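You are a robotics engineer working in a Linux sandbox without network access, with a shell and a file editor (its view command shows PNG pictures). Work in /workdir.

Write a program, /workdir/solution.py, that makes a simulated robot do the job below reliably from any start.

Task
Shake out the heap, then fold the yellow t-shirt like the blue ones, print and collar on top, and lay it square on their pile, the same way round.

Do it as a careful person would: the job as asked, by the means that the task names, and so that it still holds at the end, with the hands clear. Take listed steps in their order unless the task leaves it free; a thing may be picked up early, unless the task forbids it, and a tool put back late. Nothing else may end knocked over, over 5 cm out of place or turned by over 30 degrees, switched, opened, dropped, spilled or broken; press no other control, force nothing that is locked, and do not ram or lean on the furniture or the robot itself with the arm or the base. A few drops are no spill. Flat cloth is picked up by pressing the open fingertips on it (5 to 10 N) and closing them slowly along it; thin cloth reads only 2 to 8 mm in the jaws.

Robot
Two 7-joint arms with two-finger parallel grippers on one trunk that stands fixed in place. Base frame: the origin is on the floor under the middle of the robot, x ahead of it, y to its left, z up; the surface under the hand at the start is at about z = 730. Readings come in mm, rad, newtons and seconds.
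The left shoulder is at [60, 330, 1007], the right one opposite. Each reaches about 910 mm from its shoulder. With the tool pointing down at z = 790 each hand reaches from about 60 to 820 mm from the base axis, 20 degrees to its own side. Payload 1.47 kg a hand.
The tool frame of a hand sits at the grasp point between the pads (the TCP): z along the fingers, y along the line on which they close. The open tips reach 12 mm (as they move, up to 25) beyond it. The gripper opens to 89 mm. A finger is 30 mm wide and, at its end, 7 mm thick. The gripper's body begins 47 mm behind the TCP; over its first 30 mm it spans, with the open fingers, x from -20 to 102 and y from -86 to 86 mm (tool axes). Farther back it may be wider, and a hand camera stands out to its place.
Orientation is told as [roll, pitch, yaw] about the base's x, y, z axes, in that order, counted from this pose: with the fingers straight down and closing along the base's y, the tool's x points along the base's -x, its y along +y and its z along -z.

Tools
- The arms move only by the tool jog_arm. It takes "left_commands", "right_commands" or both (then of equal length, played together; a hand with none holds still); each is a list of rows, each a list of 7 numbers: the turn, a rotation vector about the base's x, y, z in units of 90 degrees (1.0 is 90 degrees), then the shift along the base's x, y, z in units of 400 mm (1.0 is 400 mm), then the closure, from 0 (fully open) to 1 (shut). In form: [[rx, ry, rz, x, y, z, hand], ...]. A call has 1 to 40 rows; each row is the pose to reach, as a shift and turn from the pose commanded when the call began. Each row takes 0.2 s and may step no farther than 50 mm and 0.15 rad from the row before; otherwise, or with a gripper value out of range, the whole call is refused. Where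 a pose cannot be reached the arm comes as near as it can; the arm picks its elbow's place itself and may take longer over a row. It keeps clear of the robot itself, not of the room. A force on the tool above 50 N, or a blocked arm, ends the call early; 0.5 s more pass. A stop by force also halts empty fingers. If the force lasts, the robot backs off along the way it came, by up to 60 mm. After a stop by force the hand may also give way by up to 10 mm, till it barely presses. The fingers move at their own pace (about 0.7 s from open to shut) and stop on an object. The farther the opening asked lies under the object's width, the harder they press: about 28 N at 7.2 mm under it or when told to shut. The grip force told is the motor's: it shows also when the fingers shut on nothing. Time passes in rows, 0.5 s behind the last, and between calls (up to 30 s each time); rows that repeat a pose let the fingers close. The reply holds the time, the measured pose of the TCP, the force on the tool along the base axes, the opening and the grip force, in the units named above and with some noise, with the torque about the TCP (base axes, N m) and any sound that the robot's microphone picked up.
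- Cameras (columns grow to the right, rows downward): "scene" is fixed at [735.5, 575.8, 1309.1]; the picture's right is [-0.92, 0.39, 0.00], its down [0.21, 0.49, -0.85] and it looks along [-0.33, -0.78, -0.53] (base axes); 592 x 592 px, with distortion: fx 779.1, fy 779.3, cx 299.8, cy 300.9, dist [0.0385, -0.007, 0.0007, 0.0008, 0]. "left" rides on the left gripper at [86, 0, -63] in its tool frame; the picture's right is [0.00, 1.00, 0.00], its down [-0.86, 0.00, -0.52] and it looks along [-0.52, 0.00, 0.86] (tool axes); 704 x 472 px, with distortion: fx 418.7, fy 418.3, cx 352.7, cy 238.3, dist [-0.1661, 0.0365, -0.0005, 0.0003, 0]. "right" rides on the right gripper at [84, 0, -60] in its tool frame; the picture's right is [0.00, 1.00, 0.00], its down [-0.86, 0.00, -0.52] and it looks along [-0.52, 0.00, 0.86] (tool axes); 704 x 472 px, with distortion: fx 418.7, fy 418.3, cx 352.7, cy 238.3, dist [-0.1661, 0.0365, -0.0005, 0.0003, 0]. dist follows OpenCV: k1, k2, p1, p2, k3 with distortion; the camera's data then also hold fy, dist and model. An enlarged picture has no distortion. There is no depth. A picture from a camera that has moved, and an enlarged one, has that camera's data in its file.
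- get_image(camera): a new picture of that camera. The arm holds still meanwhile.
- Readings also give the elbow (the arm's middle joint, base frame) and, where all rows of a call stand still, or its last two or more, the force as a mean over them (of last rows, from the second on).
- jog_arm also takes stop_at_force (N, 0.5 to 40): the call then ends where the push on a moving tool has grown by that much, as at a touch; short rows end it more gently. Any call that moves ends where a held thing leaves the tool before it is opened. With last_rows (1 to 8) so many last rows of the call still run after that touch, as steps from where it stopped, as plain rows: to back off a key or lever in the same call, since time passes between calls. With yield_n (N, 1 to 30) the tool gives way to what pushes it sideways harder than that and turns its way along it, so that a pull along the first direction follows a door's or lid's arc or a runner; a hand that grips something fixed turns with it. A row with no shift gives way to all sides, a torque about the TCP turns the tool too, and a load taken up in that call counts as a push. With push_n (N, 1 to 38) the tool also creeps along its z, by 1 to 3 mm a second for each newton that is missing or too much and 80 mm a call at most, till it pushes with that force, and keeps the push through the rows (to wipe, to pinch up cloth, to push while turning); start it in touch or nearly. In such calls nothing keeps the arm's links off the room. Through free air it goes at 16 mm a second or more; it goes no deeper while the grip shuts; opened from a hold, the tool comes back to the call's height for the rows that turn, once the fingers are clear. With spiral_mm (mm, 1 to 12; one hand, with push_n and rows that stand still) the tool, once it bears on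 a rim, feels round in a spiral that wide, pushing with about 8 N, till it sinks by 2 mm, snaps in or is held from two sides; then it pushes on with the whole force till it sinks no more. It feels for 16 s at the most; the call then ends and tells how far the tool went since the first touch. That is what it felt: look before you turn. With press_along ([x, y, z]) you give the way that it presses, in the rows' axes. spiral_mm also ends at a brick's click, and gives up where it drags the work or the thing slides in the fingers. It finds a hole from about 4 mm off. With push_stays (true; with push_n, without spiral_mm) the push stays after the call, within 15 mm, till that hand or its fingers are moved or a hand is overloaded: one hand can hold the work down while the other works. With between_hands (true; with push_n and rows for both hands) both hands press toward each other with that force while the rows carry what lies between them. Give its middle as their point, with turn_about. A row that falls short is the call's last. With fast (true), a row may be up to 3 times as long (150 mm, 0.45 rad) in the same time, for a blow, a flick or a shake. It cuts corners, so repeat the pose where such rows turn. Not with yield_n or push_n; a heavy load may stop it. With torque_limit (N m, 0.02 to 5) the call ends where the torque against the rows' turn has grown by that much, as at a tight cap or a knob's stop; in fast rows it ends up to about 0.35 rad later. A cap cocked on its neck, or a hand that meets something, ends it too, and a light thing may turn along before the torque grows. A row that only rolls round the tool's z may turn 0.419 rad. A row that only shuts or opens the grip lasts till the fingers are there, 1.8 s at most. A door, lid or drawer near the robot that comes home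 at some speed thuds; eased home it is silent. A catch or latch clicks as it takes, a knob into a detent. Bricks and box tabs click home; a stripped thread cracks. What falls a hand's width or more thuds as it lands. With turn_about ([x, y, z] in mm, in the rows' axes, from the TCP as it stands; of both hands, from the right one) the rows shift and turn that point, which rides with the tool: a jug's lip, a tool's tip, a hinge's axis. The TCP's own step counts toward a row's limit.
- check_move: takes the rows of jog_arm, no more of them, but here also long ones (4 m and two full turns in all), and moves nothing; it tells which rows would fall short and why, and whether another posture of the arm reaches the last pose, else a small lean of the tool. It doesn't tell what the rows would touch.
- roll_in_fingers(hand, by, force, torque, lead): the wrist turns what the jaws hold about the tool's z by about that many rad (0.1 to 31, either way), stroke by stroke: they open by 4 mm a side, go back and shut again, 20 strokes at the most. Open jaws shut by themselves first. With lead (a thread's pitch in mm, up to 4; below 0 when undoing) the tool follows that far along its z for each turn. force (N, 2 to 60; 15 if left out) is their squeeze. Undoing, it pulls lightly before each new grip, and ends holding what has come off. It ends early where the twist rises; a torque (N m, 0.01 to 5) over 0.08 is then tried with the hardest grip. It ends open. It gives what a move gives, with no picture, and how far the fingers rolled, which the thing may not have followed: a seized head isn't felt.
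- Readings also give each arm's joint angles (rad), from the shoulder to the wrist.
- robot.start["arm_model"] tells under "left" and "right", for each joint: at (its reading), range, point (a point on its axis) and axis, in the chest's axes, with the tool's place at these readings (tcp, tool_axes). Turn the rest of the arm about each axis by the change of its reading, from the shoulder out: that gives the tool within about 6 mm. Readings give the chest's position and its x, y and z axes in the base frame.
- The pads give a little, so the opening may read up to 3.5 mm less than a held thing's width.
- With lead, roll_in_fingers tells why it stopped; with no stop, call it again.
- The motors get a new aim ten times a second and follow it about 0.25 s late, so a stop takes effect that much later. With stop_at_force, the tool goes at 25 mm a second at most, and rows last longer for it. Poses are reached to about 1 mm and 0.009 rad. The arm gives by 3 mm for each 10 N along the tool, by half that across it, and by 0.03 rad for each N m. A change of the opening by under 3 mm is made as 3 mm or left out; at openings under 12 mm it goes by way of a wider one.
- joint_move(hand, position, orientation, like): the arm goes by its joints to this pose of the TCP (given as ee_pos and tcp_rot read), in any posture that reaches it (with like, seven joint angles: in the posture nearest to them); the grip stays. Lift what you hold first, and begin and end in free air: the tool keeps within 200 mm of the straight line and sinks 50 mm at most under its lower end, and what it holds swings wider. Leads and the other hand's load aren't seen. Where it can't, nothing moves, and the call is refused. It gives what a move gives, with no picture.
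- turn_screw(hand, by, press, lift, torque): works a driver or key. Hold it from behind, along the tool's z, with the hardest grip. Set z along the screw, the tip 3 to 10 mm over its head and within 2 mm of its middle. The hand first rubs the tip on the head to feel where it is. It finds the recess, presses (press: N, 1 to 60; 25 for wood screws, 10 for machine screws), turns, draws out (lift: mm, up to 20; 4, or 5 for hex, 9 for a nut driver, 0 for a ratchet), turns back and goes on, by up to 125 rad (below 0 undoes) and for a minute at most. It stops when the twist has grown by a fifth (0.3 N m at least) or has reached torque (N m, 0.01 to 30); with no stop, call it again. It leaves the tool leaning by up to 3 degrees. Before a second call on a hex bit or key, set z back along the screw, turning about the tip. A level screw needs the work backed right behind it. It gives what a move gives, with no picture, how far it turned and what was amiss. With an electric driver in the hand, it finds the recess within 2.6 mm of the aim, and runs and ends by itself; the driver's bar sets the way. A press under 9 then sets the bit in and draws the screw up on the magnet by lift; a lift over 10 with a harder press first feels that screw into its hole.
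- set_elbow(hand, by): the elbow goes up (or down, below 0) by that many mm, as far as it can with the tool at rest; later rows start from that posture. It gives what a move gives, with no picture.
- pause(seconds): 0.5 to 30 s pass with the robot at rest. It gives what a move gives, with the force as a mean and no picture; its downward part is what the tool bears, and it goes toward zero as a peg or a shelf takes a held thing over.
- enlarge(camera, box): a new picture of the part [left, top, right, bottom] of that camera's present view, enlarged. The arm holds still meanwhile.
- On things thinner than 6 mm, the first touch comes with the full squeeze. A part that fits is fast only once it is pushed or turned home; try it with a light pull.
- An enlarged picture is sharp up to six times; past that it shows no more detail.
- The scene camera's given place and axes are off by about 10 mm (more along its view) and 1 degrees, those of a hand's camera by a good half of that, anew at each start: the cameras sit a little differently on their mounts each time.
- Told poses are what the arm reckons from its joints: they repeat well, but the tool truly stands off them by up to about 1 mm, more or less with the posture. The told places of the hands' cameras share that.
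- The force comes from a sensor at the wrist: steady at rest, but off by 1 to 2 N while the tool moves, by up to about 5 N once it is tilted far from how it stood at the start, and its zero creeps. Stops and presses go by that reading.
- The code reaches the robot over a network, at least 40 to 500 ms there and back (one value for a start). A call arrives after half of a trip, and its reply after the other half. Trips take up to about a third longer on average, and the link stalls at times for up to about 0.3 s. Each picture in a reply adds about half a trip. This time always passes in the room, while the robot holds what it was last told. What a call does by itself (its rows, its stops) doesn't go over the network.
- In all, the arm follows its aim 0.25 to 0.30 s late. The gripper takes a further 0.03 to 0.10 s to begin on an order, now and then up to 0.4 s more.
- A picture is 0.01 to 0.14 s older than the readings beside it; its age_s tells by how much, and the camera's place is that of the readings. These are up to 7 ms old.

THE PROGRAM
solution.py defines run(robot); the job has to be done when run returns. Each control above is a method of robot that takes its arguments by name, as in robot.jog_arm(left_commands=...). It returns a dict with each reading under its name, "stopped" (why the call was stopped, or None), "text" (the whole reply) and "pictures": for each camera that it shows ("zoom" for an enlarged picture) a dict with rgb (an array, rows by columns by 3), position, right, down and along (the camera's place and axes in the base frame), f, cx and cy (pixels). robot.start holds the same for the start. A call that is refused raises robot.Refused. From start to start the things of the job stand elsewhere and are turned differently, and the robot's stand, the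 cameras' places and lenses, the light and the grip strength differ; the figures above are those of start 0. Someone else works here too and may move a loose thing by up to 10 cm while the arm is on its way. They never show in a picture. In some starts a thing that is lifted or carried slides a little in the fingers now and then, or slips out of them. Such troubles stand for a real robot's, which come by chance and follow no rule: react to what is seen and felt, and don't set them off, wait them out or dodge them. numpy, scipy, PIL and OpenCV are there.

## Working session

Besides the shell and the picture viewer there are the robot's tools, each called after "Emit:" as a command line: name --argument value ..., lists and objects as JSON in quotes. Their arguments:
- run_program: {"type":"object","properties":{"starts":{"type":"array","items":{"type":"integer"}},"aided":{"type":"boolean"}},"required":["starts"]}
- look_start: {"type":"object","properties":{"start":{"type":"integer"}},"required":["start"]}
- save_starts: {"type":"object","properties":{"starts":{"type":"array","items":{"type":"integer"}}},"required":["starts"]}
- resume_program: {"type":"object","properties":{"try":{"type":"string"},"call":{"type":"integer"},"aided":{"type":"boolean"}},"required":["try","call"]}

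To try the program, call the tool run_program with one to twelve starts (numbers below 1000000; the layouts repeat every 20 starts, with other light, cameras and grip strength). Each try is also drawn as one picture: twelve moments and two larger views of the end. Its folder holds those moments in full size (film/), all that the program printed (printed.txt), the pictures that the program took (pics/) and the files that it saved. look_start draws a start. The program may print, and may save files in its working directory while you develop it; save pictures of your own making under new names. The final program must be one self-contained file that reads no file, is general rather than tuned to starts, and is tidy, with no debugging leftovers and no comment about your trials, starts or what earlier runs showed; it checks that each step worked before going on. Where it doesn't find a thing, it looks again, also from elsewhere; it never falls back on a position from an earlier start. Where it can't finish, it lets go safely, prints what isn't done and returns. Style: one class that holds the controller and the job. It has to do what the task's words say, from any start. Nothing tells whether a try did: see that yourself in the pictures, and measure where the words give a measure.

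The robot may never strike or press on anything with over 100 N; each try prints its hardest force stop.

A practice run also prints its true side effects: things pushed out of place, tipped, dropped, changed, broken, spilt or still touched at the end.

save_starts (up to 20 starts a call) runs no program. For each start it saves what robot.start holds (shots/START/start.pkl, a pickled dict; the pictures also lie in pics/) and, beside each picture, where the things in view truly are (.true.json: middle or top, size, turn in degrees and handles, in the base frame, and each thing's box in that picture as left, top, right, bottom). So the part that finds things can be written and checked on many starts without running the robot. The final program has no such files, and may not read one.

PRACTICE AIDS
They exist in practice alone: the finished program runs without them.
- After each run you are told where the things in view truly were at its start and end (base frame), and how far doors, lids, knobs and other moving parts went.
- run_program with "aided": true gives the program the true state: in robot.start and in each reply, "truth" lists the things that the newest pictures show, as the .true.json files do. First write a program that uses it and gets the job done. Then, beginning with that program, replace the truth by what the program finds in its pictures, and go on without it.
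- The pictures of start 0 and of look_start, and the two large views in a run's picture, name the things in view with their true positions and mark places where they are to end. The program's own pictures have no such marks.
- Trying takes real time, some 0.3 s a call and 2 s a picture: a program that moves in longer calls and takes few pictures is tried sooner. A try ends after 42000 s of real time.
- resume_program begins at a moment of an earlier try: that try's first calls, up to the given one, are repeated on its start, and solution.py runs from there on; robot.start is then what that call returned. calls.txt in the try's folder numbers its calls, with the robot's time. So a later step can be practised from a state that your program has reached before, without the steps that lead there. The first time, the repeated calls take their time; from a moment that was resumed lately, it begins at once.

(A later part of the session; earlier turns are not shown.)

View /workdir/runs/002_start0/film.png

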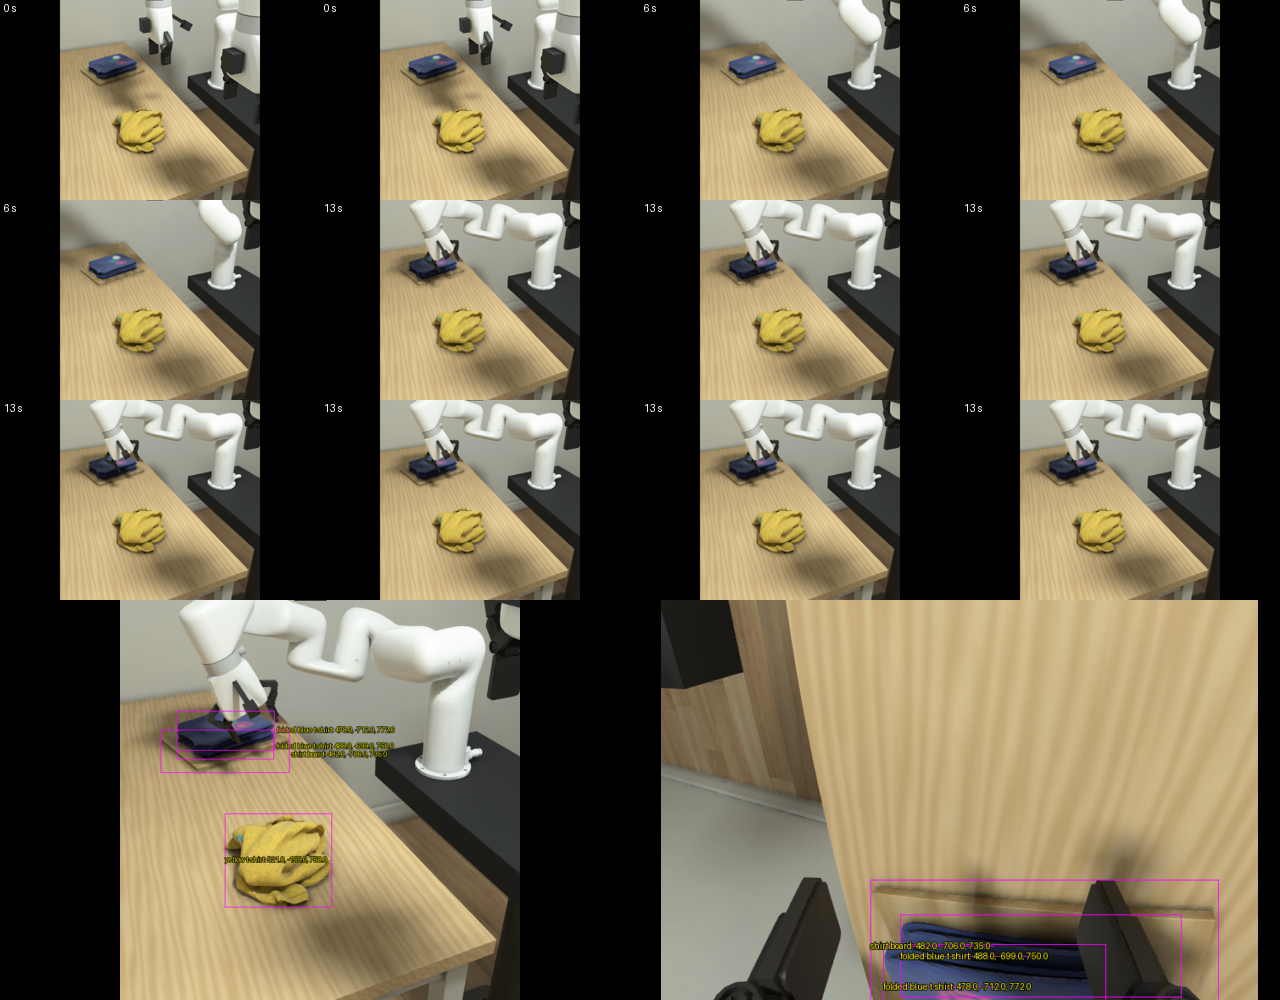

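```bash
cd /workdir; python3 -c "
import cv2, numpy as np
ims=[cv2.imread(f'runs/002_start0/pics/{n}_right.png')[::-1,::-1] for n in ['003','006','008','010']]
cv2.imwrite('v/a.png',np.vstack([np.hstack(ims[:2]),np.hstack(ims[2:])]))
"; grep -A22 -E "^jog" runs/002_start0/printed.txt | grep -E "right_(ee|tcp|joint|elbow)|short|reach"
```

```text
right_ee_pos: [434.0, -160.9, 1003.1]
right_tcp_rot: [0.0, 0.0, 0.0]
right_joint angles: [1.45, -0.377, -0.901, 2.159, -0.311, 1.239, -2.454]
right_elbow: [92.0, -412.0, 1290.8]
right_ee_pos: [489.0, -152.6, 1209.0]
right_tcp_rot: [0.004, 0.291, -0.004]
right_joint angles: [0.583, 0.646, -0.908, 0.443, 0.689, 2.454, -2.923]
right_elbow: [251.9, -253.1, 1222.0]
right hand out of reach, approached as far as the arm can: row 6 (row 6: the arm is stretched; short by 43.0 mm and 0.052 rad)
right_ee_pos: [497.6, -448.9, 1200.8]
right_tcp_rot: [0.0, 0.341, 0.003]
right_joint angles: [-0.565, 0.78, 1.58, 0.461, -1.124, 2.604, -3.068]
right_elbow: [261.9, -395.9, 1216.1]
right hand out of reach, approached as far as the arm can: row 7 (row 7: the arm would meet the robot's body; short by 8.0 mm and 0.0 rad)
right_ee_pos: [477.4, -574.7, 1116.6]
right_tcp_rot: [0.0, 0.412, 0.003]
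right_joint angles: [-0.953, 1.171, 2.19, 0.888, -1.574, 2.705, -3.063]
right_elbow: [243.9, -516.1, 1148.8]
right hand out of reach, approached as far as the arm can: row 4 (row 4: joint 7 at its end (1 is at the shoulder); short by 9.0 mm and 0.0 rad)
right_ee_pos: [469.5, -612.8, 1057.2]
right_tcp_rot: [0.007, 0.44, -0.007]
right_joint angles: [-1.054, 1.356, 2.251, 1.061, -1.667, 2.705, -3.061]
right_elbow: [233.0, -552.0, 1102.0]
right hand out of reach, approached as far as the arm can: row 2 (row 2: joint 7 at its end (1 is at the shoulder); short by 8.0 mm and 0.017 rad)
right_ee_pos: [449.8, -500.6, 848.8]
right_tcp_rot: [-0.354, 0.002, -1.569]
right_joint angles: [-1.426, 1.702, 1.901, 1.906, -1.395, 2.236, -1.021]
right_elbow: [151.9, -611.9, 985.0]
```

View /workdir/v/a.png

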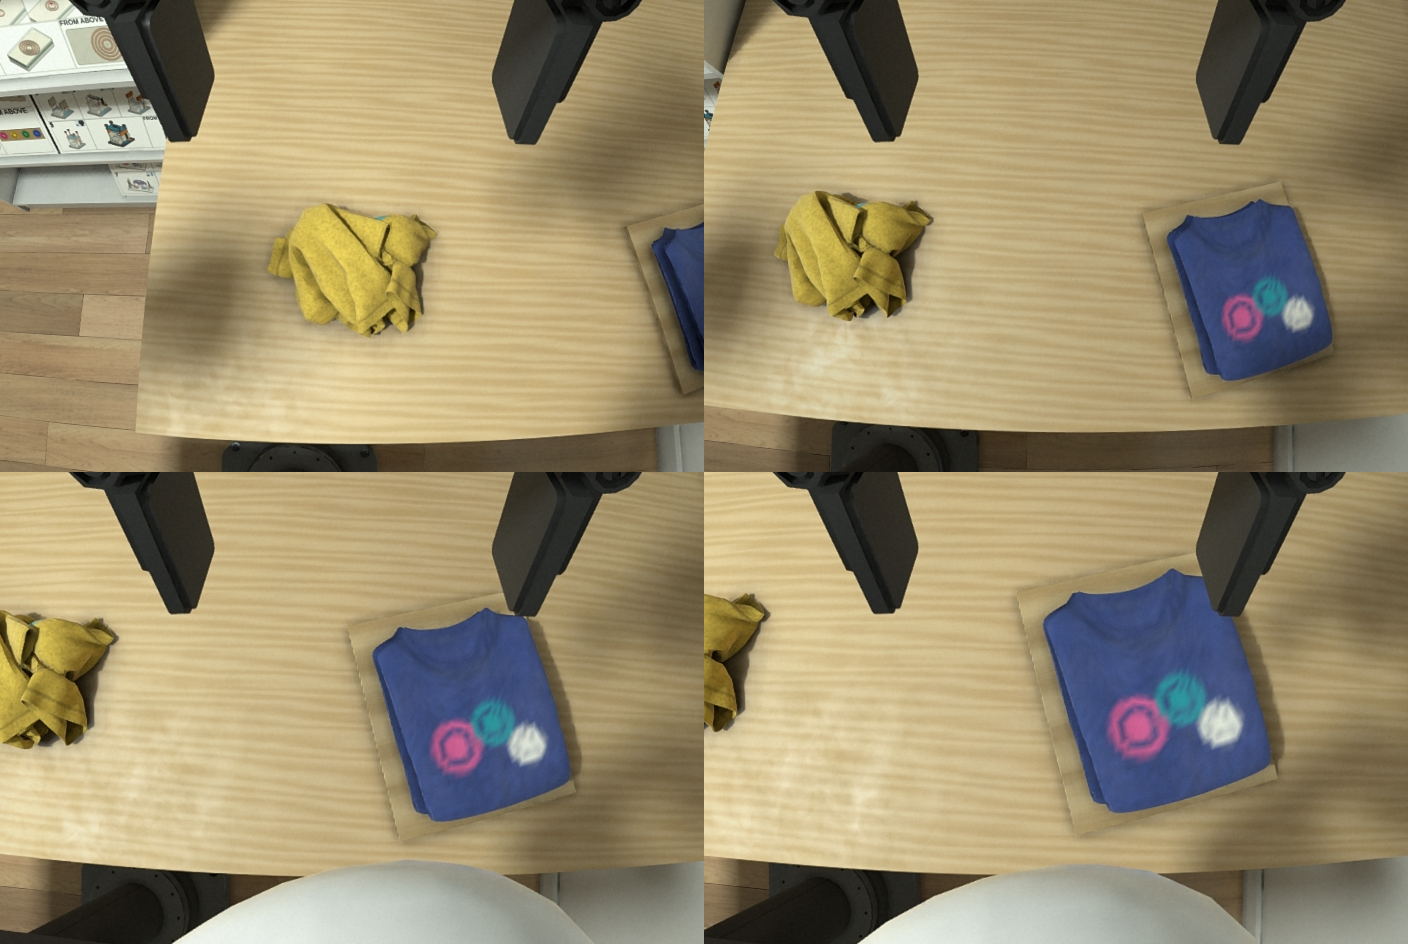

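```bash
cd /workdir; cat > dev/kin.py <<'EOF'
import numpy as np, pickle
from scipy.spatial.transform import Rotation as Rot
from scipy.optimize import least_squares
R0=np.diag([-1.,1,-1])
def tool(r,p,y): return Rot.from_euler('xyz',[r,p,y],degrees=True).as_matrix()@R0
class Arm:
    def __init__(s, m, chest=(0,0,1007.)):
        s.at=np.array(m['at']); s.rng=np.array(m['range']); s.pt=np.array(m['point'])+chest; s.ax=np.array(m['axis']); s.ax/=np.linalg.norm(s.ax,axis=1)[:,None]
        s.tcp=np.array(m['tcp'])+chest; s.R=np.array(m['tool_axes']).T
    def fk(s,q,full=False):
        R=np.eye(3); t=np.zeros(3); pts=[];axs=[]
        Rs=Rot.from_rotvec(s.ax*(np.array(q)-s.at)[:,None]).as_matrix()
        for i in range(7):
            pts.append(R@s.pt[i]+t); axs.append(R@s.ax[i])
            t=R@(s.pt[i]-Rs[i]@s.pt[i])+t; R=R@Rs[i]
        if full: return R@s.tcp+t, R@s.R, np.array(pts), np.array(axs)
        return R@s.tcp+t, R@s.R
    def ik(s,p,R,q0,w=1.0):
        def f(q):
            a,b=s.fk(q)
            return np.r_[a-p, 300*Rot.from_matrix(b@R.T).as_rotvec(), w*(q-q0)]
        r=least_squares(f,np.clip(q0,s.rng[:,0]+.01,s.rng[:,1]-.01),bounds=(s.rng[:,0],s.rng[:,1]))
        return r.x, np.linalg.norm(r.fun[:6])
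if __name__=='__main__':
    np.set_printoptions(precision=2,suppress=True,linewidth=200)
    d=pickle.load(open('shots/0/start.pkl','rb'))
    for h in ('right','left'):
        A=Arm(d['arm_model'][h])
        p,R,pts,axs=A.fk(np.zeros(7),True)
        print(h,p,R,pts,axs,sep='\n')
    A=Arm(d['arm_model']['right'])
    print(A.fk([-1.426, 1.702, 1.901, 1.906, -1.395, 2.236, -1.021]), tool(-20,0,-90))
    for i in range(20):
        d=pickle.load(open(f'shots/{i}/start.pkl','rb'))
        print(i,d['left_joint angles'],d['right_joint angles'],d['left_tcp_rot'],d['right_tcp_rot'],d['chest position'],d['arm_model']['right']['point'][0])
EOF
python3 dev/kin.py
```

```text
right
[ -41.23 -329.94 1889.34]
[[-1. -0. -0.]
 [ 0. -1.  0.]
 [-0.  0.  1.]]
[[  60.   -330.   1007.  ]
 [  60.   -330.   1007.  ]
 [  59.96 -329.97 1300.04]
 [ 112.44 -329.97 1300.01]
 [  34.85 -329.99 1642.51]
 [  34.85 -329.99 1642.51]
 [ -41.19 -329.97 1739.54]]
[[ 0.  0.  1.]
 [ 0.  1.  0.]
 [-0.  0.  1.]
 [ 0.  1.  0.]
 [-0. -0.  1.]
 [ 0.  1.  0.]
 [-0.  0.  1.]]
left
[ -40.92  330.03 1889.23]
[[-1. -0.  0.]
 [ 0. -1. -0.]
 [ 0. -0.  1.]]
[[  60.    330.   1007.  ]
 [  60.    330.   1007.  ]
 [  60.    329.98 1300.03]
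 [ 112.54  329.96 1299.94]
 [  35.05  329.94 1642.42]
 [  35.05  329.94 1642.42]
 [ -40.91  330.04 1739.43]]
[[ 0.  0. -1.]
 [ 0.  1.  0.]
 [-0.  0. -1.]
 [ 0.  1.  0.]
 [-0.  0. -1.]
 [ 0.  1.  0.]
 [-0.  0. -1.]]
(array([ 449.7 , -501.01,  848.92]), array([[-0.  ,  0.94, -0.35],
       [ 1.  ,  0.  , -0.  ],
       [ 0.  , -0.35, -0.94]])) [[-0.    0.94 -0.34]
 [ 1.    0.   -0.  ]
 [-0.   -0.34 -0.94]]
0 [0.656, -0.401, -0.29, 2.236, -0.117, 1.295, -2.721] [1.45, -0.379, -0.901, 2.159, -0.311, 1.239, -2.452] [0.0, 0.0, 0.0] [0.0, 0.0, 0.0] [0.0, -0.1, 1007.1] [60.0, -330.0, 0.0]
1 [1.075, -0.483, -0.412, 2.126, -0.187, 1.466, -2.416] [1.489, -0.401, -0.873, 1.979, -0.307, 1.435, -2.443] [0.0, 0.0, 0.0] [0.0, 0.0, 0.0] [-0.1, -0.0, 1007.0] [60.0, -330.0, 0.0]
2 [1.367, -0.529, -0.956, 2.218, -0.445, 1.278, -2.525] [1.417, -0.52, -0.805, 2.016, -0.368, 1.508, -2.435] [0.0, 0.0, 0.002] [0.0, -0.002, 0.002] [-0.1, 0.1, 1007.1] [60.0, -330.0, 0.0]
3 [0.665, -0.356, -0.279, 2.22, -0.101, 1.267, -2.709] [1.389, -0.59, -0.82, 2.159, -0.424, 1.424, -2.414] [0.0, 0.0, 0.0] [0.0, -0.002, 0.002] [-0.0, -0.1, 1006.9] [60.0, -330.0, 0.0]
4 [0.661, -0.342, -0.255, 2.04, -0.086, 1.433, -2.709] [1.045, -0.382, -0.368, 2.032, -0.134, 1.471, -2.426] [0.0, 0.0, 0.002] [0.0, 0.0, 0.0] [-0.1, 0.0, 1006.9] [60.0, -330.0, 0.0]
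5 [0.67, -0.305, -0.246, 2.004, -0.073, 1.436, -2.697] [1.484, -0.412, -0.871, 1.993, -0.316, 1.431, -2.44] [0.0, 0.0, 0.0] [-0.002, 0.0, 0.0] [-0.1, -0.1, 1007.0] [60.0, -330.0, 0.0]
6 [2.133, -0.609, -1.702, 1.702, -0.614, 1.388, -2.609] [1.449, -0.377, -0.881, 2.094, -0.297, 1.304, -2.456] [0.0, 0.0, 0.002] [0.004, 0.0, 0.0] [0.1, -0.2, 1007.1] [60.0, -330.0, 0.0]
7 [0.578, -0.361, -0.307, 2.217, -0.112, 1.271, -2.819] [1.45, -0.464, -0.834, 1.988, -0.34, 1.482, -2.438] [0.0, 0.0, 0.0] [0.0, -0.002, 0.0] [-0.1, 0.2, 1006.9] [60.0, -330.0, 0.0]
8 [1.389, -0.379, -0.99, 2.14, -0.337, 1.234, -2.59] [0.817, -0.152, -0.312, 2.053, -0.047, 1.234, -2.618] [0.002, -0.002, 0.003] [0.002, 0.002, 0.0] [-0.0, 0.0, 1007.1] [60.0, -330.0, 0.0]
9 [2.169, -0.632, -1.623, 1.78, -0.646, 1.372, -2.459] [-0.935, 0.719, 1.454, 1.637, -0.721, 1.443, -2.552] [0.0, 0.0, 0.002] [0.0, -0.002, 0.0] [-0.0, -0.2, 1007.0] [60.0, -330.0, 0.0]
10 [0.661, -0.354, -0.262, 2.089, -0.091, 1.393, -2.709] [1.401, -0.571, -0.824, 2.131, -0.41, 1.435, -2.417] [-0.002, -0.002, 0.002] [0.0, 0.002, 0.0] [-0.1, 0.0, 1006.9] [60.0, -330.0, 0.0]
11 [0.92, -0.518, -0.307, 2.128, -0.152, 1.51, -2.482] [1.395, -0.572, -0.81, 2.112, -0.407, 1.456, -2.421] [0.0, 0.0, 0.0] [0.0, -0.002, 0.0] [-0.0, 0.1, 1007.2] [60.0, -330.0, 0.0]
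12 [0.663, -0.337, -0.255, 2.042, -0.084, 1.428, -2.707] [1.045, -0.386, -0.368, 2.037, -0.136, 1.468, -2.426] [0.0, 0.0, 0.002] [0.0, 0.0, 0.002] [-0.2, 0.1, 1007.0] [60.0, -330.0, 0.0]
13 [0.916, -0.536, -0.311, 2.135, -0.155, 1.522, -2.485] [1.084, -0.201, -0.574, 2.107, -0.117, 1.206, -2.581] [-0.002, 0.0, 0.002] [0.0, 0.0, 0.002] [-0.1, 0.1, 1007.1] [60.0, -330.0, 0.0]
14 [0.634, -0.433, -0.274, 2.14, -0.115, 1.422, -2.742] [0.965, -0.176, -0.445, 1.993, -0.079, 1.309, -2.595] [0.0, 0.0, -0.002] [0.0, 0.0, -0.002] [-0.1, 0.0, 1007.1] [60.0, -330.0, 0.0]
15 [0.646, -0.382, -0.26, 2.054, -0.096, 1.457, -2.726] [0.941, -0.169, -0.433, 2.066, -0.075, 1.229, -2.601] [0.0, 0.0, 0.0] [0.0, 0.0, -0.002] [0.1, -0.2, 1007.1] [60.0, -330.0, 0.0]
16 [0.637, -0.426, -0.272, 2.117, -0.112, 1.436, -2.742] [1.443, -0.417, -0.885, 2.136, -0.33, 1.295, -2.443] [-0.002, 0.0, -0.004] [0.002, 0.002, -0.002] [0.1, -0.1, 1007.0] [60.0, -330.0, 0.0]
17 [0.689, -0.265, -0.25, 2.098, -0.066, 1.302, -2.676] [0.972, -0.171, -0.449, 1.96, -0.077, 1.335, -2.594] [0.0, 0.0, 0.0] [0.0, 0.0, -0.001] [0.0, 0.0, 1006.9] [60.0, -330.0, 0.0]
18 [1.499, -0.557, -1.093, 2.115, -0.504, 1.335, -2.536] [-0.899, 0.74, 1.468, 1.599, -0.738, 1.482, -2.527] [0.002, 0.0, 0.0] [0.0, 0.002, 0.002] [0.1, -0.0, 1007.0] [60.0, -330.0, 0.0]
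19 [1.831, -0.539, -1.321, 2.032, -0.541, 1.3, -2.431] [1.426, -0.469, -0.85, 2.105, -0.356, 1.372, -2.435] [0.0, 0.0, 0.002] [0.0, -0.002, 0.0] [0.1, -0.0, 1006.9] [60.0, -330.0, 0.0]
```

```bash
cd /workdir; cat > dev/lib.py <<'EOF'
import numpy as np, cv2, time, pickle
from scipy.spatial.transform import Rotation as Rot
from scipy.optimize import least_squares
np.set_printoptions(precision=1, suppress=True, linewidth=200)
R0 = np.diag([-1., 1, -1])
SIDE = {'left': 1, 'right': -1}
TABLE = 730.

def P(x, y, z, yaw=180, lx=0, ly=0):
    return np.array([x, y, z, yaw, lx, ly], float)

def rot_of(p):
    return Rot.from_rotvec(np.radians([p[5], -p[4], 0])) * Rot.from_euler('z', p[3], degrees=True)

class Rig:
    def __init__(s, robot):
        s.robot = robot
        s.r = robot.start
        s.model = robot.start.get('arm_model')
        s.grip = {h: (0.0 if s.r[h+'_gripper_width'] > 30 else 1.0) for h in SIDE}
        s.t0 = time.time()
    def pose(s, h):
        r = Rot.from_euler('xyz', s.r[h+'_tcp_rot'])
        d = r.apply([0, 0, -1])
        t = np.degrees(np.arccos(np.clip(-d[2], -1, 1)))
        l = t*d[:2]/max(np.linalg.norm(d[:2]), 1e-9)
        yaw = (Rot.from_rotvec(np.radians([l[1], -l[0], 0])).inv()*r).as_euler('zyx', degrees=True)[0]
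        if s.r[h+'_joint angles'][6] > -2.0 or abs(yaw) > 60:
            yaw %= 360
        elif h == 'right':
            yaw += 360
        return np.r_[s.r[h+'_ee_pos'], yaw, l]
    def note(s, r, tag=''):
        s.r = r
        extra = [l for l in r['text'].split('\n') if not l.startswith(('time_s', 'left_', 'right_', 'chest', 'left joints', 'right joints'))]
        print(f"[{r['time_s']:.1f} real {time.time()-s.t0:.0f}] {tag}", *[f"{h[0].upper()} {s.pose(h)} w{r[h+'_gripper_width']} F{r[h+'_force']} q{np.round(r[h+'_joint angles'],1)}" for h in SIDE if h in tag or 'both' in tag], r['stopped'] or '', *extra, flush=True)
        return r
    def rows(s, h, poses, grips):
        p0 = np.array(s.r[h+'_ee_pos']); r0 = Rot.from_euler('xyz', s.r[h+'_tcp_rot'])
        return [[*((rot_of(p)*r0.inv()).as_rotvec()/(np.pi/2)), *((p[:3]-p0)/400), float(g)] for p, g in zip(poses, grips)]
    def move(s, step=45, turn=0.13, hold=0, **kw):
        """left=/right= : pose or list of poses (7th entry: grip)"""
        ways = {h: kw.pop(h) for h in SIDE if h in kw}
        ways = {h: ([w] if np.ndim(w[0]) == 0 else list(w)) for h, w in ways.items()}
        cur = {h: np.r_[s.pose(h), s.grip[h]] for h in ways}
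        seq = {h: [] for h in ways}
        for k in range(len(next(iter(ways.values())))):
            tg = {h: np.r_[w[k], cur[h][6]][:7] for h, w in ways.items()}
            n = 1
            for h in ways:
                d = tg[h]-cur[h]
                n = max(n, int(np.ceil(np.linalg.norm(d[:3])/step)), int(np.ceil(np.radians(abs(d[3])*1.0+np.linalg.norm(d[4:6]))/turn)))
            for h in ways:
                seq[h] += [cur[h]+(tg[h]-cur[h])*(i+1)/n for i in range(n)]
                cur[h] = tg[h]
        for h in ways:
            seq[h] += [cur[h]]*hold
        N = len(next(iter(seq.values())))
        for a in range(0, N, 40):
            cmd = {h+'_commands': s.rows(h, [q[:6] for q in seq[h][a:a+40]], [q[6] for q in seq[h][a:a+40]]) for h in ways}
            r = s.note(s.robot.jog_arm(**cmd, **kw), 'jog '+' '.join(ways))
            for h in ways: s.grip[h] = seq[h][min(a+39, N-1)][6]
            if r['stopped'] or 'out of reach' in r['text']: return False
        return True
    def still(s, grips, **kw):
        """grips: {hand: [closure per row]}"""
        r = s.note(s.robot.jog_arm(**{h+'_commands': [[0]*6+[float(g)] for g in gs] for h, gs in grips.items()}, **kw), 'still '+' '.join(grips))
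        for h, gs in grips.items(): s.grip[h] = gs[-1]
        return r
    def jmove(s, h, p, like):
        return s.note(s.robot.joint_move(hand=h, position=list(p[:3]), orientation=list(rot_of(p).as_euler('xyz')), like=list(like)), 'jmove '+h)
    def pic(s, c):
        r = s.robot.get_image(camera=c)
        s.r = {**s.r, **r}
        s.truth(r, c)
        return r['pictures'][c]
    def truth(s, r, c=''):
        for t in r.get('truth') or []:
            if t['name'].startswith('yellow'):
                s.T = t
                print('   truth', c, 'centre', t['centre'], 'own', t.get('own_corners'), 'neck', t.get('neck'), 'open', t.get('lies_open'), 'top', t['top_z'], {k: v for k, v in t.items() if k not in ('name', 'centre', 'corners', 'own_corners', 'neck', 'lies_open', 'top_z')}, flush=True)

def project(pic, X):
    X = np.asarray(X, float)-pic['position']
    z = X@np.asarray(pic['along']); zz = np.maximum(z, 1e-3)
    x = X@np.asarray(pic['right'])/zz; y = X@np.asarray(pic['down'])/zz
    k1, k2, p1, p2, k3 = pic.get('dist', [0]*5)
    r2 = np.minimum(x*x+y*y, 4)
    g = 1+r2*(k1+r2*(k2+r2*k3))
    u = pic['f']*(x*g+2*p1*x*y+p2*(r2+2*x*x))+pic['cx']
    v = pic.get('fy', pic['f'])*(y*g+p1*(r2+2*y*y)+2*p2*x*y)+pic['cy']
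    bad = (z < 1) | (r2 >= 4)
    return np.stack([np.where(bad, -1e4, u), np.where(bad, -1e4, v)], -1)

def top_view(pic, z=TABLE+2, x1=950, x0=200, y1=250, y0=-900, res=1.0):
    xs = np.arange(x1, x0, -res); ys = np.arange(y1, y0, -res)
    X, Y = np.meshgrid(xs, ys, indexing='ij')
    uv = project(pic, np.stack([X, Y, np.full_like(X, z)], -1)).astype(np.float32)
    return cv2.remap(pic['rgb'], uv[..., 0], uv[..., 1], cv2.INTER_CUBIC)
EOF
cat > dev/mk.sh <<'EOF'
#!/bin/bash
cd /workdir; cat dev/lib.py "$@" > solution.py; python3 -m py_compile solution.py && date
EOF
chmod +x dev/mk.sh
cat > dev/reach.py <<'EOF'
import sys; sys.path.insert(0,'/workdir/dev')
from lib import *; from kin import Arm
np.set_printoptions(precision=2)
d=pickle.load(open('/workdir/shots/0/start.pkl','rb'))
A={h:Arm(d['arm_model'][h]) for h in SIDE}
def ik(h,p,q0=None):
    az=np.arctan2(p[1]-330*SIDE[h],p[0]-60)*-SIDE[h]
    q0=np.array([az,0.2,0,1.6,0,1.3,0]) if q0 is None else q0
    return A[h].ik(p[:3],rot_of(p).as_matrix()@R0,q0,w=np.array([.1,.1,3,.1,.1,.1,.1]))
if __name__=='__main__':
  for h,p in [('right',P(450,-250,1050)),('left',P(450,250,1050)),('right',P(500,-200,1250,180,31)),('right',P(500,-200,1350,180,31)),('right',P(500,-200,1400,180,60)),('right',P(500,-200,1500,180,60)),('left',P(500,0,1400,180,60)),('left',P(520,-200,742,180,0)),('left',P(520,-300,742,150,20,-20)),('left',P(750,-80,742,180,30,-10)),('left',P(330,0,742,180,0,0)),('right',P(330,-300,742,180,0,0)),('right',P(600,-740,800,180,0,0)),('right',P(360,-680,800,180,0,0)),('right',P(480,-700,1250,180,31,0))]:
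    print(h,p,*ik(h,p))
EOF
python3 dev/reach.py
```

```text
right [ 450. -250. 1050.  180.    0.    0.] [ 0.2  -0.27  0.    2.09  0.    1.33  0.2 ] 4.4808063142900436e-05
left [ 450.  250. 1050.  180.    0.    0.] [ 0.2  -0.27  0.    2.09 -0.    1.33  0.2 ] 4.480291035066316e-05
right [ 500. -200. 1250.  180.   31.    0.] [ 0.38 -0.37  0.    1.79 -0.2   1.21  0.4 ] 5.1634278481399786e-05
right [ 500. -200. 1350.  180.   31.    0.] [ 0.39 -0.18  0.    1.3  -0.2   1.52  0.35] 3.502864648890375e-05
right [ 500. -200. 1400.  180.   60.    0.] [ 0.44 -0.48  0.    1.75 -0.48  0.93  0.53] 8.715109066961581e-05
right [ 500. -200. 1500.  180.   60.    0.] [ 0.48 -0.25  0.    1.21 -0.44  1.22  0.41] 5.427151727384645e-05
left [ 500.    0. 1400.  180.   60.    0.] [ 0.92 -0.05  0.    1.3  -0.82  1.23  0.93] 8.171726447050855e-05
left [ 520. -200.  742.  180.    0.    0.] [ 0.86  1.13 -0.    0.93  0.    1.08  0.86] 0.0001617920675215899
left [ 520. -300.  742.  150.   20.  -20.] [ 0.95  1.12 -0.    1.15 -0.2   0.39  0.59] 9.515282706345728e-05
left [750. -80. 742. 180.  30. -10.] [ 0.55  1.21 -0.    1.01 -0.3   0.4   0.79] 0.00012167766895316502
left [330.   0. 742. 180.   0.   0.] [ 0.89  0.31 -0.    2.41  0.    0.42  0.88] 0.0001161451439364284
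right [ 330. -300.  742.  180.    0.    0.] [ 0.11 -0.05  0.    2.95 -0.    0.25  0.11] 0.0001161387357144484
right [ 600. -740.  800.  180.    0.    0.] [-0.65  0.92  0.    1.16 -0.    1.07 -0.65] 8.117018210579229e-05
right [ 360. -680.  800.  180.    0.    0.] [-0.86  0.24  0.    2.27 -0.    0.63 -0.86] 9.027496542070704e-05
right [ 480. -700. 1250.  180.   31.    0.] [-0.89  0.09 -0.    1.28  0.42  1.42 -0.88] 5.6468653129708305e-05
```

```bash
cd /workdir; cat > dev/e1.py <<'EOF'
def run(robot):
    g = Rig(robot)
    g.truth(robot.start)
    c = g.T['centre']
    g.jmove('left', P(400, 330, 1100), [0, -0.3, 0, 2.0, 0, 1.3, 0])
    g.jmove('right', P(450, -250, 1100), [0.2, -0.3, 0, 2.0, 0, 1.3, 0.2])
    g.move(right=P(500, -170, 1250, 180, 31)); g.pic('right')
    g.move(right=P(c[0], c[1], 850))
    g.move(right=P(c[0], c[1], 745), stop_at_force=6)
    g.pic('scene')
    g.still({'right': [.2, .4, .6, .8, 1, 1]})
    g.move(right=P(c[0], c[1], 900)); g.pic('scene')
    g.move(right=P(500, -200, 1350, 180, 45)); g.pic('scene')
    g.move(left=P(450, 250, 1100, 90, 0, -55)); g.pic('left')
    g.move(right=[P(500, -200, z, 180, 45) for z in (1400, 1400, 1270, 1270, 1400, 1400, 1270, 1270, 1400, 1400, 1400, 1400)], fast=True, step=150); g.pic('left')
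    g.move(right=[P(500, -500, 1300, 180, 45), P(500, -450, 1150, 180, 20), P(500, 0, 780, 180, 0)]); g.pic('scene')
    g.still({'right': [0, 0, 0]})
    g.move(right=P(500, -170, 1250, 180, 31)); g.pic('right')
EOF
dev/mk.sh dev/e1.py
```

```text
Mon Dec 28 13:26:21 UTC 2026
```

Emit:
run_program --starts '[0,1,2,3]' --aided true

```text
start 0: the program ran to its end; ended at 46 s after 21 calls; force stops 0; side effects: none; picture: runs/003_start0/film.png
truly, at the start (base frame, mm): yellow t-shirt middle [521.0, -155.0, 758.0], its own corners (two of the hem, then the upper outer ends) [[490.0, -97.0, 732.0], [448.0, -178.0, 732.0], [449.0, -219.0, 731.0], [549.0, -66.0, 731.0]], the middle of its top edge [575.0, -241.0, 732.0], 21% lying open
truly, at the end (base frame, mm): yellow t-shirt middle [499.0, -15.0, 756.0], its own corners (two of the hem, then the upper outer ends) [[465.0, -32.0, 735.0], [432.0, -40.0, 766.0], [430.0, -48.0, 731.0], [513.0, -88.0, 731.0]], the middle of its top edge [526.0, -109.0, 743.0], 17% lying open
 line, as far along as the tool got
   truth scene centre [521.0, -153.0, 749.0] own [[490.0, -97.0, 731.0], [443.0, -180.0, 736.0], [449.0, -219.0, 731.0], [549.0, -66.0, 731.0]] neck [578.0, -242.0, 732.0] open 0.2 top 792.0 {}
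[21.5 real 330] still right R [ 525.  -151.9  765.8  179.8    0.9    0.1] w19.2 F[-0.7, 1.6, 17.6] q[ 0.2  0.4  0.1  2.1 -0.1  0.6  0.4] 
[22.9 real 398] jog right R [ 516.3 -158.   889.4  180.    -0.7   -0.3] w17.6 F[-0.1, 0.0, -0.3] q[ 0.2  0.2  0.2  2.1 -0.   0.9  0.4] 
   truth scene centre [516.0, -160.0, 855.0] own [[480.0, -156.0, 818.0], [449.0, -198.0, 870.0], [447.0, -198.0, 839.0], [569.0, -130.0, 741.0]] neck [546.0, -172.0, 762.0] open 0.12 top 929.0 {}
[26.0 real 520] jog right R [ 499.8 -200.1 1350.2  180.2   44.9    0.1] w17.6 F[-0.1, 0.0, -0.3] q[ 0.2 -0.4  0.2  1.7 -0.2  1.1  0.4] 
   truth scene centre [520.0, -202.0, 1323.0] own [[525.0, -195.0, 1274.0], [465.0, -239.0, 1287.0], [486.0, -234.0, 1262.0], [581.0, -148.0, 1248.0]] neck [586.0, -217.0, 1265.0] open 0.12 top 1406.0 {}
[30.9 real 695] jog left L [ 450.   249.6 1100.1   89.7   -0.1  -55.3] w88.8 F[-0.1, -0.2, 0.5] q[ 0.3 -0.3 -0.6  2.1  0.8  1.5 -1.9] 
   truth left centre [520.0, -202.0, 1322.0] own [[525.0, -195.0, 1273.0], [465.0, -239.0, 1287.0], [486.0, -234.0, 1261.0], [583.0, -150.0, 1247.0]] neck [588.0, -215.0, 1265.0] open 0.12 top 1405.0 {}
[34.5 real 823] jog right R [ 499.6 -199.7 1400.3  180.3   44.9    0.1] w17.6 F[-0.4, 0.1, -0.3] q[ 0.1 -0.3  0.2  1.4 -0.2  1.3  0.3] 
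   truth left centre [519.0, -201.0, 1371.0] own [[525.0, -194.0, 1323.0], [465.0, -239.0, 1337.0], [486.0, -232.0, 1311.0], [561.0, -157.0, 1287.0]] neck [582.0, -214.0, 1312.0] open 0.11 top 1455.0 {}
[40.4 real 1017] jog right R [500.3   0.  779.9 179.6   0.5  -0.1] w17.6 F[0.1, -0.5, 0.8] q[ 0.5  0.5  0.1  1.9 -0.1  0.7  0.7] 
   truth scene centre [498.0, -15.0, 759.0] own [[466.0, -29.0, 734.0], [434.0, -43.0, 763.0], [433.0, -44.0, 733.0], [513.0, -87.0, 731.0]] neck [522.0, -104.0, 750.0] open 0.15 top 819.0 {}
[42.4 real 1072] still right R [500.    0.  779.6 179.6   0.4  -0.1] w88.8 F[-0.2, -0.5, 0.8] q[ 0.5  0.5  0.1  1.9 -0.1  0.7  0.7] 
[45.5 real 1111] jog right R [ 500.7 -170.4 1249.2  180.4   30.3    0.2] w88.8 F[0.0, 0.2, 0.0] q[ 0.4 -0.3  0.   1.7 -0.2  1.2  0.5] 
   truth right centre [499.0, -15.0, 756.0] own [[465.0, -32.0, 735.0], [432.0, -40.0, 766.0], [430.0, -48.0, 731.0], [513.0, -88.0, 731.0]] neck [526.0, -109.0, 743.0] open 0.17 top 812.0 {}

start 1: the program ran to its end; ended at 48 s after 21 calls; force stops 0; side effects: none; picture: runs/003_start1/film.png
truly, at the start (base frame, mm): yellow t-shirt middle [538.0, -153.0, 757.0], its own corners (two of the hem, then the upper outer ends) [[542.0, -144.0, 731.0], [496.0, -181.0, 731.0], [465.0, -205.0, 732.0], [610.0, -97.0, 731.0]], the middle of its top edge [431.0, -160.0, 733.0], 25% lying open
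truly, at the end (base frame, mm): yellow t-shirt middle [498.0, -10.0, 759.0], its own corners (two of the hem, then the upper outer ends) [[504.0, -1.0, 753.0], [458.0, -39.0, 732.0], [445.0, -68.0, 743.0], [570.0, -33.0, 750.0]], the middle of its top edge [368.0, -23.0, 732.0], 19% lying open
he row's line, as far along as the tool got
   truth scene centre [536.0, -151.0, 751.0] own [[543.0, -147.0, 731.0], [496.0, -182.0, 731.0], [463.0, -205.0, 733.0], [612.0, -95.0, 731.0]] neck [428.0, -156.0, 735.0] open 0.24 top 803.0 {}
[22.0 real 302] still right R [ 541.9 -147.8  762.4  180.6    1.1    0.6] w18.9 F[0.4, 2.8, 15.7] q[ 0.2  0.5  0.1  2.1 -0.1  0.6  0.4] 
[23.5 real 374] jog right R [ 532.5 -158.1  889.   179.6   -1.    -0.6] w17.2 F[0.4, 0.2, -1.0] q[ 0.2  0.2  0.1  2.  -0.   0.9  0.4] 
   truth scene centre [532.0, -166.0, 869.0] own [[535.0, -159.0, 863.0], [487.0, -182.0, 843.0], [490.0, -217.0, 852.0], [614.0, -164.0, 821.0]] neck [428.0, -183.0, 847.0] open 0.14 top 935.0 {}
[26.8 real 506] jog right R [ 500.9 -199.7 1348.6  179.8   44.7   -0. ] w17.2 F[0.4, 0.4, -0.9] q[ 0.2 -0.4  0.2  1.7 -0.2  1.1  0.4] 
   truth scene centre [512.0, -208.0, 1333.0] own [[521.0, -201.0, 1333.0], [496.0, -227.0, 1280.0], [487.0, -260.0, 1289.0], [587.0, -221.0, 1330.0]] neck [438.0, -217.0, 1222.0] open 0.12 top 1411.0 {}
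[32.0 real 702] jog left L [ 450.4  250.2 1099.2   90.     0.3  -55. ] w88.8 F[0.4, 0.9, 0.0] q[ 0.4 -0.3 -0.6  2.1  0.8  1.5 -1.9] 
   truth left centre [512.0, -208.0, 1333.0] own [[521.0, -201.0, 1333.0], [496.0, -227.0, 1280.0], [486.0, -261.0, 1290.0], [587.0, -222.0, 1330.0]] neck [438.0, -218.0, 1222.0] open 0.12 top 1411.0 {}
[35.8 real 843] jog right R [ 499.9 -199.7 1400.4  179.8   44.9   -0. ] w17.2 F[-0.1, 0.0, -0.7] q[ 0.2 -0.3  0.2  1.4 -0.2  1.3  0.3] 
   truth left centre [511.0, -208.0, 1383.0] own [[520.0, -201.0, 1384.0], [491.0, -228.0, 1326.0], [485.0, -261.0, 1340.0], [577.0, -222.0, 1372.0]] neck [436.0, -216.0, 1272.0] open 0.11 top 1461.0 {}
[42.1 real 1057] jog right R [499.9  -0.1 780.1 180.2   0.4  -0.1] w17.2 F[0.2, -0.3, 0.7] q[ 0.5  0.5  0.1  1.9 -0.1  0.7  0.7] 
   truth scene centre [499.0, -12.0, 764.0] own [[504.0, -1.0, 754.0], [451.0, -30.0, 732.0], [456.0, -63.0, 749.0], [569.0, -35.0, 750.0]] neck [371.0, -26.0, 732.0] open 0.15 top 826.0 {}
[44.4 real 1112] still right R [500.   -0.  779.9 180.2   0.2   0. ] w88.8 F[0.5, 0.5, 0.0] q[ 0.5  0.5  0.1  1.9 -0.1  0.7  0.7] 
[47.5 real 1141] jog right R [ 500.  -170.5 1249.4  180.    30.9    0. ] w88.8 F[0.3, 0.1, -0.1] q[ 0.5 -0.3 -0.   1.8 -0.2  1.2  0.5] 
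   truth right centre [498.0, -10.0, 759.0] own [[504.0, -1.0, 753.0], [458.0, -39.0, 732.0], [445.0, -68.0, 743.0], [570.0, -33.0, 750.0]] neck [368.0, -23.0, 732.0] open 0.19 top 818.0 {}

start 2: the program ran to its end; ended at 47 s after 21 calls; force stops 0; side effects: none; picture: runs/003_start2/film.png
truly, at the start (base frame, mm): yellow t-shirt middle [515.0, -162.0, 758.0], its own corners (two of the hem, then the upper outer ends) [[449.0, -156.0, 732.0], [493.0, -236.0, 732.0], [527.0, -258.0, 731.0], [457.0, -89.0, 731.0]], the middle of its top edge [616.0, -166.0, 732.0], 20% lying open
truly, at the end (base frame, mm): yellow t-shirt middle [498.0, -11.0, 753.0], its own corners (two of the hem, then the upper outer ends) [[435.0, 4.0, 735.0], [480.0, -51.0, 735.0], [506.0, -82.0, 731.0], [411.0, -83.0, 736.0]], the middle of its top edge [572.0, -87.0, 735.0], 19% lying open
 the row's line, as far along as the tool got
   truth scene centre [515.0, -162.0, 747.0] own [[448.0, -155.0, 732.0], [492.0, -238.0, 732.0], [527.0, -257.0, 731.0], [457.0, -89.0, 731.0]] neck [617.0, -167.0, 732.0] open 0.2 top 791.0 {}
[21.5 real 388] still right R [ 519.1 -158.7  767.6  180.4    0.9    0.4] w22.8 F[-0.1, 1.2, 18.0] q[ 0.2  0.4  0.1  2.2 -0.1  0.6  0.4] 
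[22.9 real 457] jog right R [ 510.3 -165.4  889.4  179.6   -0.6   -0.3] w21.1 F[0.4, 0.2, -0.7] q[ 0.2  0.1  0.2  2.1 -0.   0.9  0.4] 
   truth scene centre [507.0, -166.0, 852.0] own [[448.0, -146.0, 843.0], [492.0, -194.0, 815.0], [521.0, -219.0, 800.0], [437.0, -150.0, 749.0]] neck [595.0, -192.0, 794.0] open 0.13 top 905.0 {}
[26.6 real 596] jog right R [ 499.6 -199.8 1349.8  180.    44.7   -0.2] w20.8 F[0.3, 0.3, -0.8] q[ 0.2 -0.4  0.2  1.7 -0.2  1.1  0.4] 
   truth scene centre [522.0, -202.0, 1319.0] own [[488.0, -182.0, 1271.0], [540.0, -227.0, 1283.0], [559.0, -252.0, 1289.0], [532.0, -198.0, 1193.0]] neck [612.0, -238.0, 1319.0] open 0.11 top 1395.0 {}
[31.5 real 767] jog left L [ 450.4  249.6 1099.8   90.2    0.2  -55. ] w88.8 F[0.2, 0.0, -0.3] q[ 0.4 -0.3 -0.6  2.1  0.8  1.5 -1.9] 
   truth left centre [522.0, -202.0, 1319.0] own [[488.0, -182.0, 1271.0], [540.0, -227.0, 1283.0], [558.0, -252.0, 1289.0], [532.0, -198.0, 1193.0]] neck [612.0, -238.0, 1318.0] open 0.11 top 1395.0 {}
[35.2 real 894] jog right R [ 500.3 -199.8 1400.2  180.    45.     0.2] w20.8 F[0.2, 0.3, -0.9] q[ 0.1 -0.3  0.2  1.4 -0.2  1.3  0.3] 
   truth left centre [523.0, -202.0, 1369.0] own [[490.0, -181.0, 1321.0], [541.0, -226.0, 1333.0], [553.0, -250.0, 1337.0], [526.0, -202.0, 1242.0]] neck [604.0, -241.0, 1360.0] open 0.11 top 1446.0 {}
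[41.1 real 1090] jog right R [500.5   0.2 780.8 180.1   0.4  -0.2] w20.8 F[-0.1, 0.1, 1.1] q[ 0.5  0.5  0.1  1.9 -0.1  0.7  0.7] 
   truth scene centre [496.0, -10.0, 753.0] own [[435.0, 5.0, 735.0], [484.0, -46.0, 737.0], [497.0, -68.0, 741.0], [412.0, -83.0, 737.0]] neck [569.0, -87.0, 737.0] open 0.17 top 797.0 {}
[43.3 real 1142] still right R [499.7  -0.2 779.7 180.2   0.4  -0.1] w88.8 F[0.4, 0.2, 0.0] q[ 0.5  0.5  0.1  1.9 -0.1  0.7  0.7] 
[46.4 real 1170] jog right R [ 499.9 -170.1 1249.8  180.    30.7   -0.1] w88.8 F[0.5, 0.2, -0.4] q[ 0.4 -0.3  0.   1.7 -0.2  1.2  0.5] 
   truth right centre [498.0, -11.0, 753.0] own [[435.0, 4.0, 735.0], [480.0, -51.0, 735.0], [506.0, -82.0, 731.0], [411.0, -83.0, 736.0]] neck [572.0, -87.0, 735.0] open 0.19 top 796.0 {}

start 3: the program ran to its end; ended at 48 s after 21 calls; force stops 0; side effects: none; picture: runs/003_start3/film.png
truly, at the start (base frame, mm): yellow t-shirt middle [516.0, -151.0, 757.0], its own corners (two of the hem, then the upper outer ends) [[506.0, -145.0, 731.0], [537.0, -195.0, 731.0], [557.0, -230.0, 732.0], [469.0, -71.0, 731.0]], the middle of its top edge [507.0, -258.0, 733.0], 24% lying open
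truly, at the end (base frame, mm): yellow t-shirt middle [496.0, -12.0, 753.0], its own corners (two of the hem, then the upper outer ends) [[490.0, 3.0, 741.0], [533.0, -32.0, 731.0], [544.0, -78.0, 731.0], [405.0, -59.0, 731.0]], the middle of its top edge [473.0, -128.0, 732.0], 23% lying open
's line, as far along as the tool got
   truth scene centre [516.0, -150.0, 745.0] own [[508.0, -147.0, 731.0], [538.0, -195.0, 731.0], [557.0, -232.0, 731.0], [469.0, -70.0, 731.0]] neck [503.0, -260.0, 733.0] open 0.25 top 779.0 {}
[21.5 real 322] still right R [ 520.  -149.1  768.5  179.9    1.     0.1] w23.7 F[-2.6, -1.4, 19.8] q[ 0.2  0.4  0.1  2.2 -0.1  0.6  0.4] 
[23.4 real 411] jog right R [ 511.2 -153.1  888.5  179.9   -0.8    0.1] w21.1 F[-0.1, 0.2, -0.4] q[ 0.2  0.2  0.2  2.1 -0.   0.9  0.4] 
   truth scene centre [511.0, -151.0, 849.0] own [[496.0, -152.0, 853.0], [535.0, -145.0, 811.0], [555.0, -184.0, 807.0], [472.0, -129.0, 781.0]] neck [494.0, -214.0, 786.0] open 0.16 top 906.0 {}
[26.8 real 539] jog right R [ 500.4 -199.8 1349.8  180.4   44.8   -0.2] w21.1 F[0.4, 0.2, -0.7] q[ 0.2 -0.4  0.2  1.7 -0.2  1.1  0.4] 
   truth scene centre [524.0, -198.0, 1317.0] own [[516.0, -199.0, 1314.0], [572.0, -194.0, 1310.0], [588.0, -234.0, 1324.0], [472.0, -154.0, 1182.0]] neck [547.0, -269.0, 1261.0] open 0.15 top 1396.0 {}
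[31.9 real 727] jog left L [ 450.2  250.6 1099.5   89.9   -0.1  -55. ] w89.0 F[0.1, 0.0, -0.2] q[ 0.4 -0.3 -0.6  2.1  0.8  1.5 -1.9] 
   truth left centre [524.0, -198.0, 1317.0] own [[516.0, -199.0, 1314.0], [573.0, -194.0, 1310.0], [589.0, -234.0, 1323.0], [474.0, -150.0, 1182.0]] neck [548.0, -266.0, 1261.0] open 0.14 top 1396.0 {}
[35.9 real 865] jog right R [ 500.  -199.7 1400.1  180.1   44.9    0.4] w21.1 F[0.4, -0.3, -0.4] q[ 0.1 -0.3  0.2  1.4 -0.2  1.3  0.3] 
   truth left centre [524.0, -197.0, 1365.0] own [[516.0, -199.0, 1363.0], [573.0, -193.0, 1359.0], [589.0, -233.0, 1372.0], [470.0, -150.0, 1230.0]] neck [548.0, -264.0, 1307.0] open 0.14 top 1443.0 {}
[42.0 real 1067] jog right R [501.1   0.6 780.8 179.9   0.3  -0. ] w21.1 F[-0.2, -0.4, 2.1] q[ 0.5  0.5  0.1  1.9 -0.1  0.7  0.7] 
   truth scene centre [497.0, -8.0, 751.0] own [[487.0, 2.0, 744.0], [532.0, -21.0, 731.0], [538.0, -66.0, 735.0], [405.0, -59.0, 731.0]] neck [485.0, -114.0, 732.0] open 0.21 top 798.0 {}
[44.3 real 1127] still right R [500.6  -0.4 780.1 179.9  -0.1  -0.3] w88.3 F[-0.4, 0.1, -0.1] q[ 0.5  0.5  0.1  1.9 -0.1  0.7  0.7] 
[47.5 real 1145] jog right R [ 499.8 -169.7 1249.1  180.2   30.9    0.1] w88.3 F[0.3, 0.3, -0.5] q[ 0.4 -0.3  0.   1.8 -0.2  1.2  0.5] 
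   truth right centre [496.0, -12.0, 753.0] own [[490.0, 3.0, 741.0], [533.0, -32.0, 731.0], [544.0, -78.0, 731.0], [405.0, -59.0, 731.0]] neck [473.0, -128.0, 732.0] open 0.23 top 799.0 {}
```

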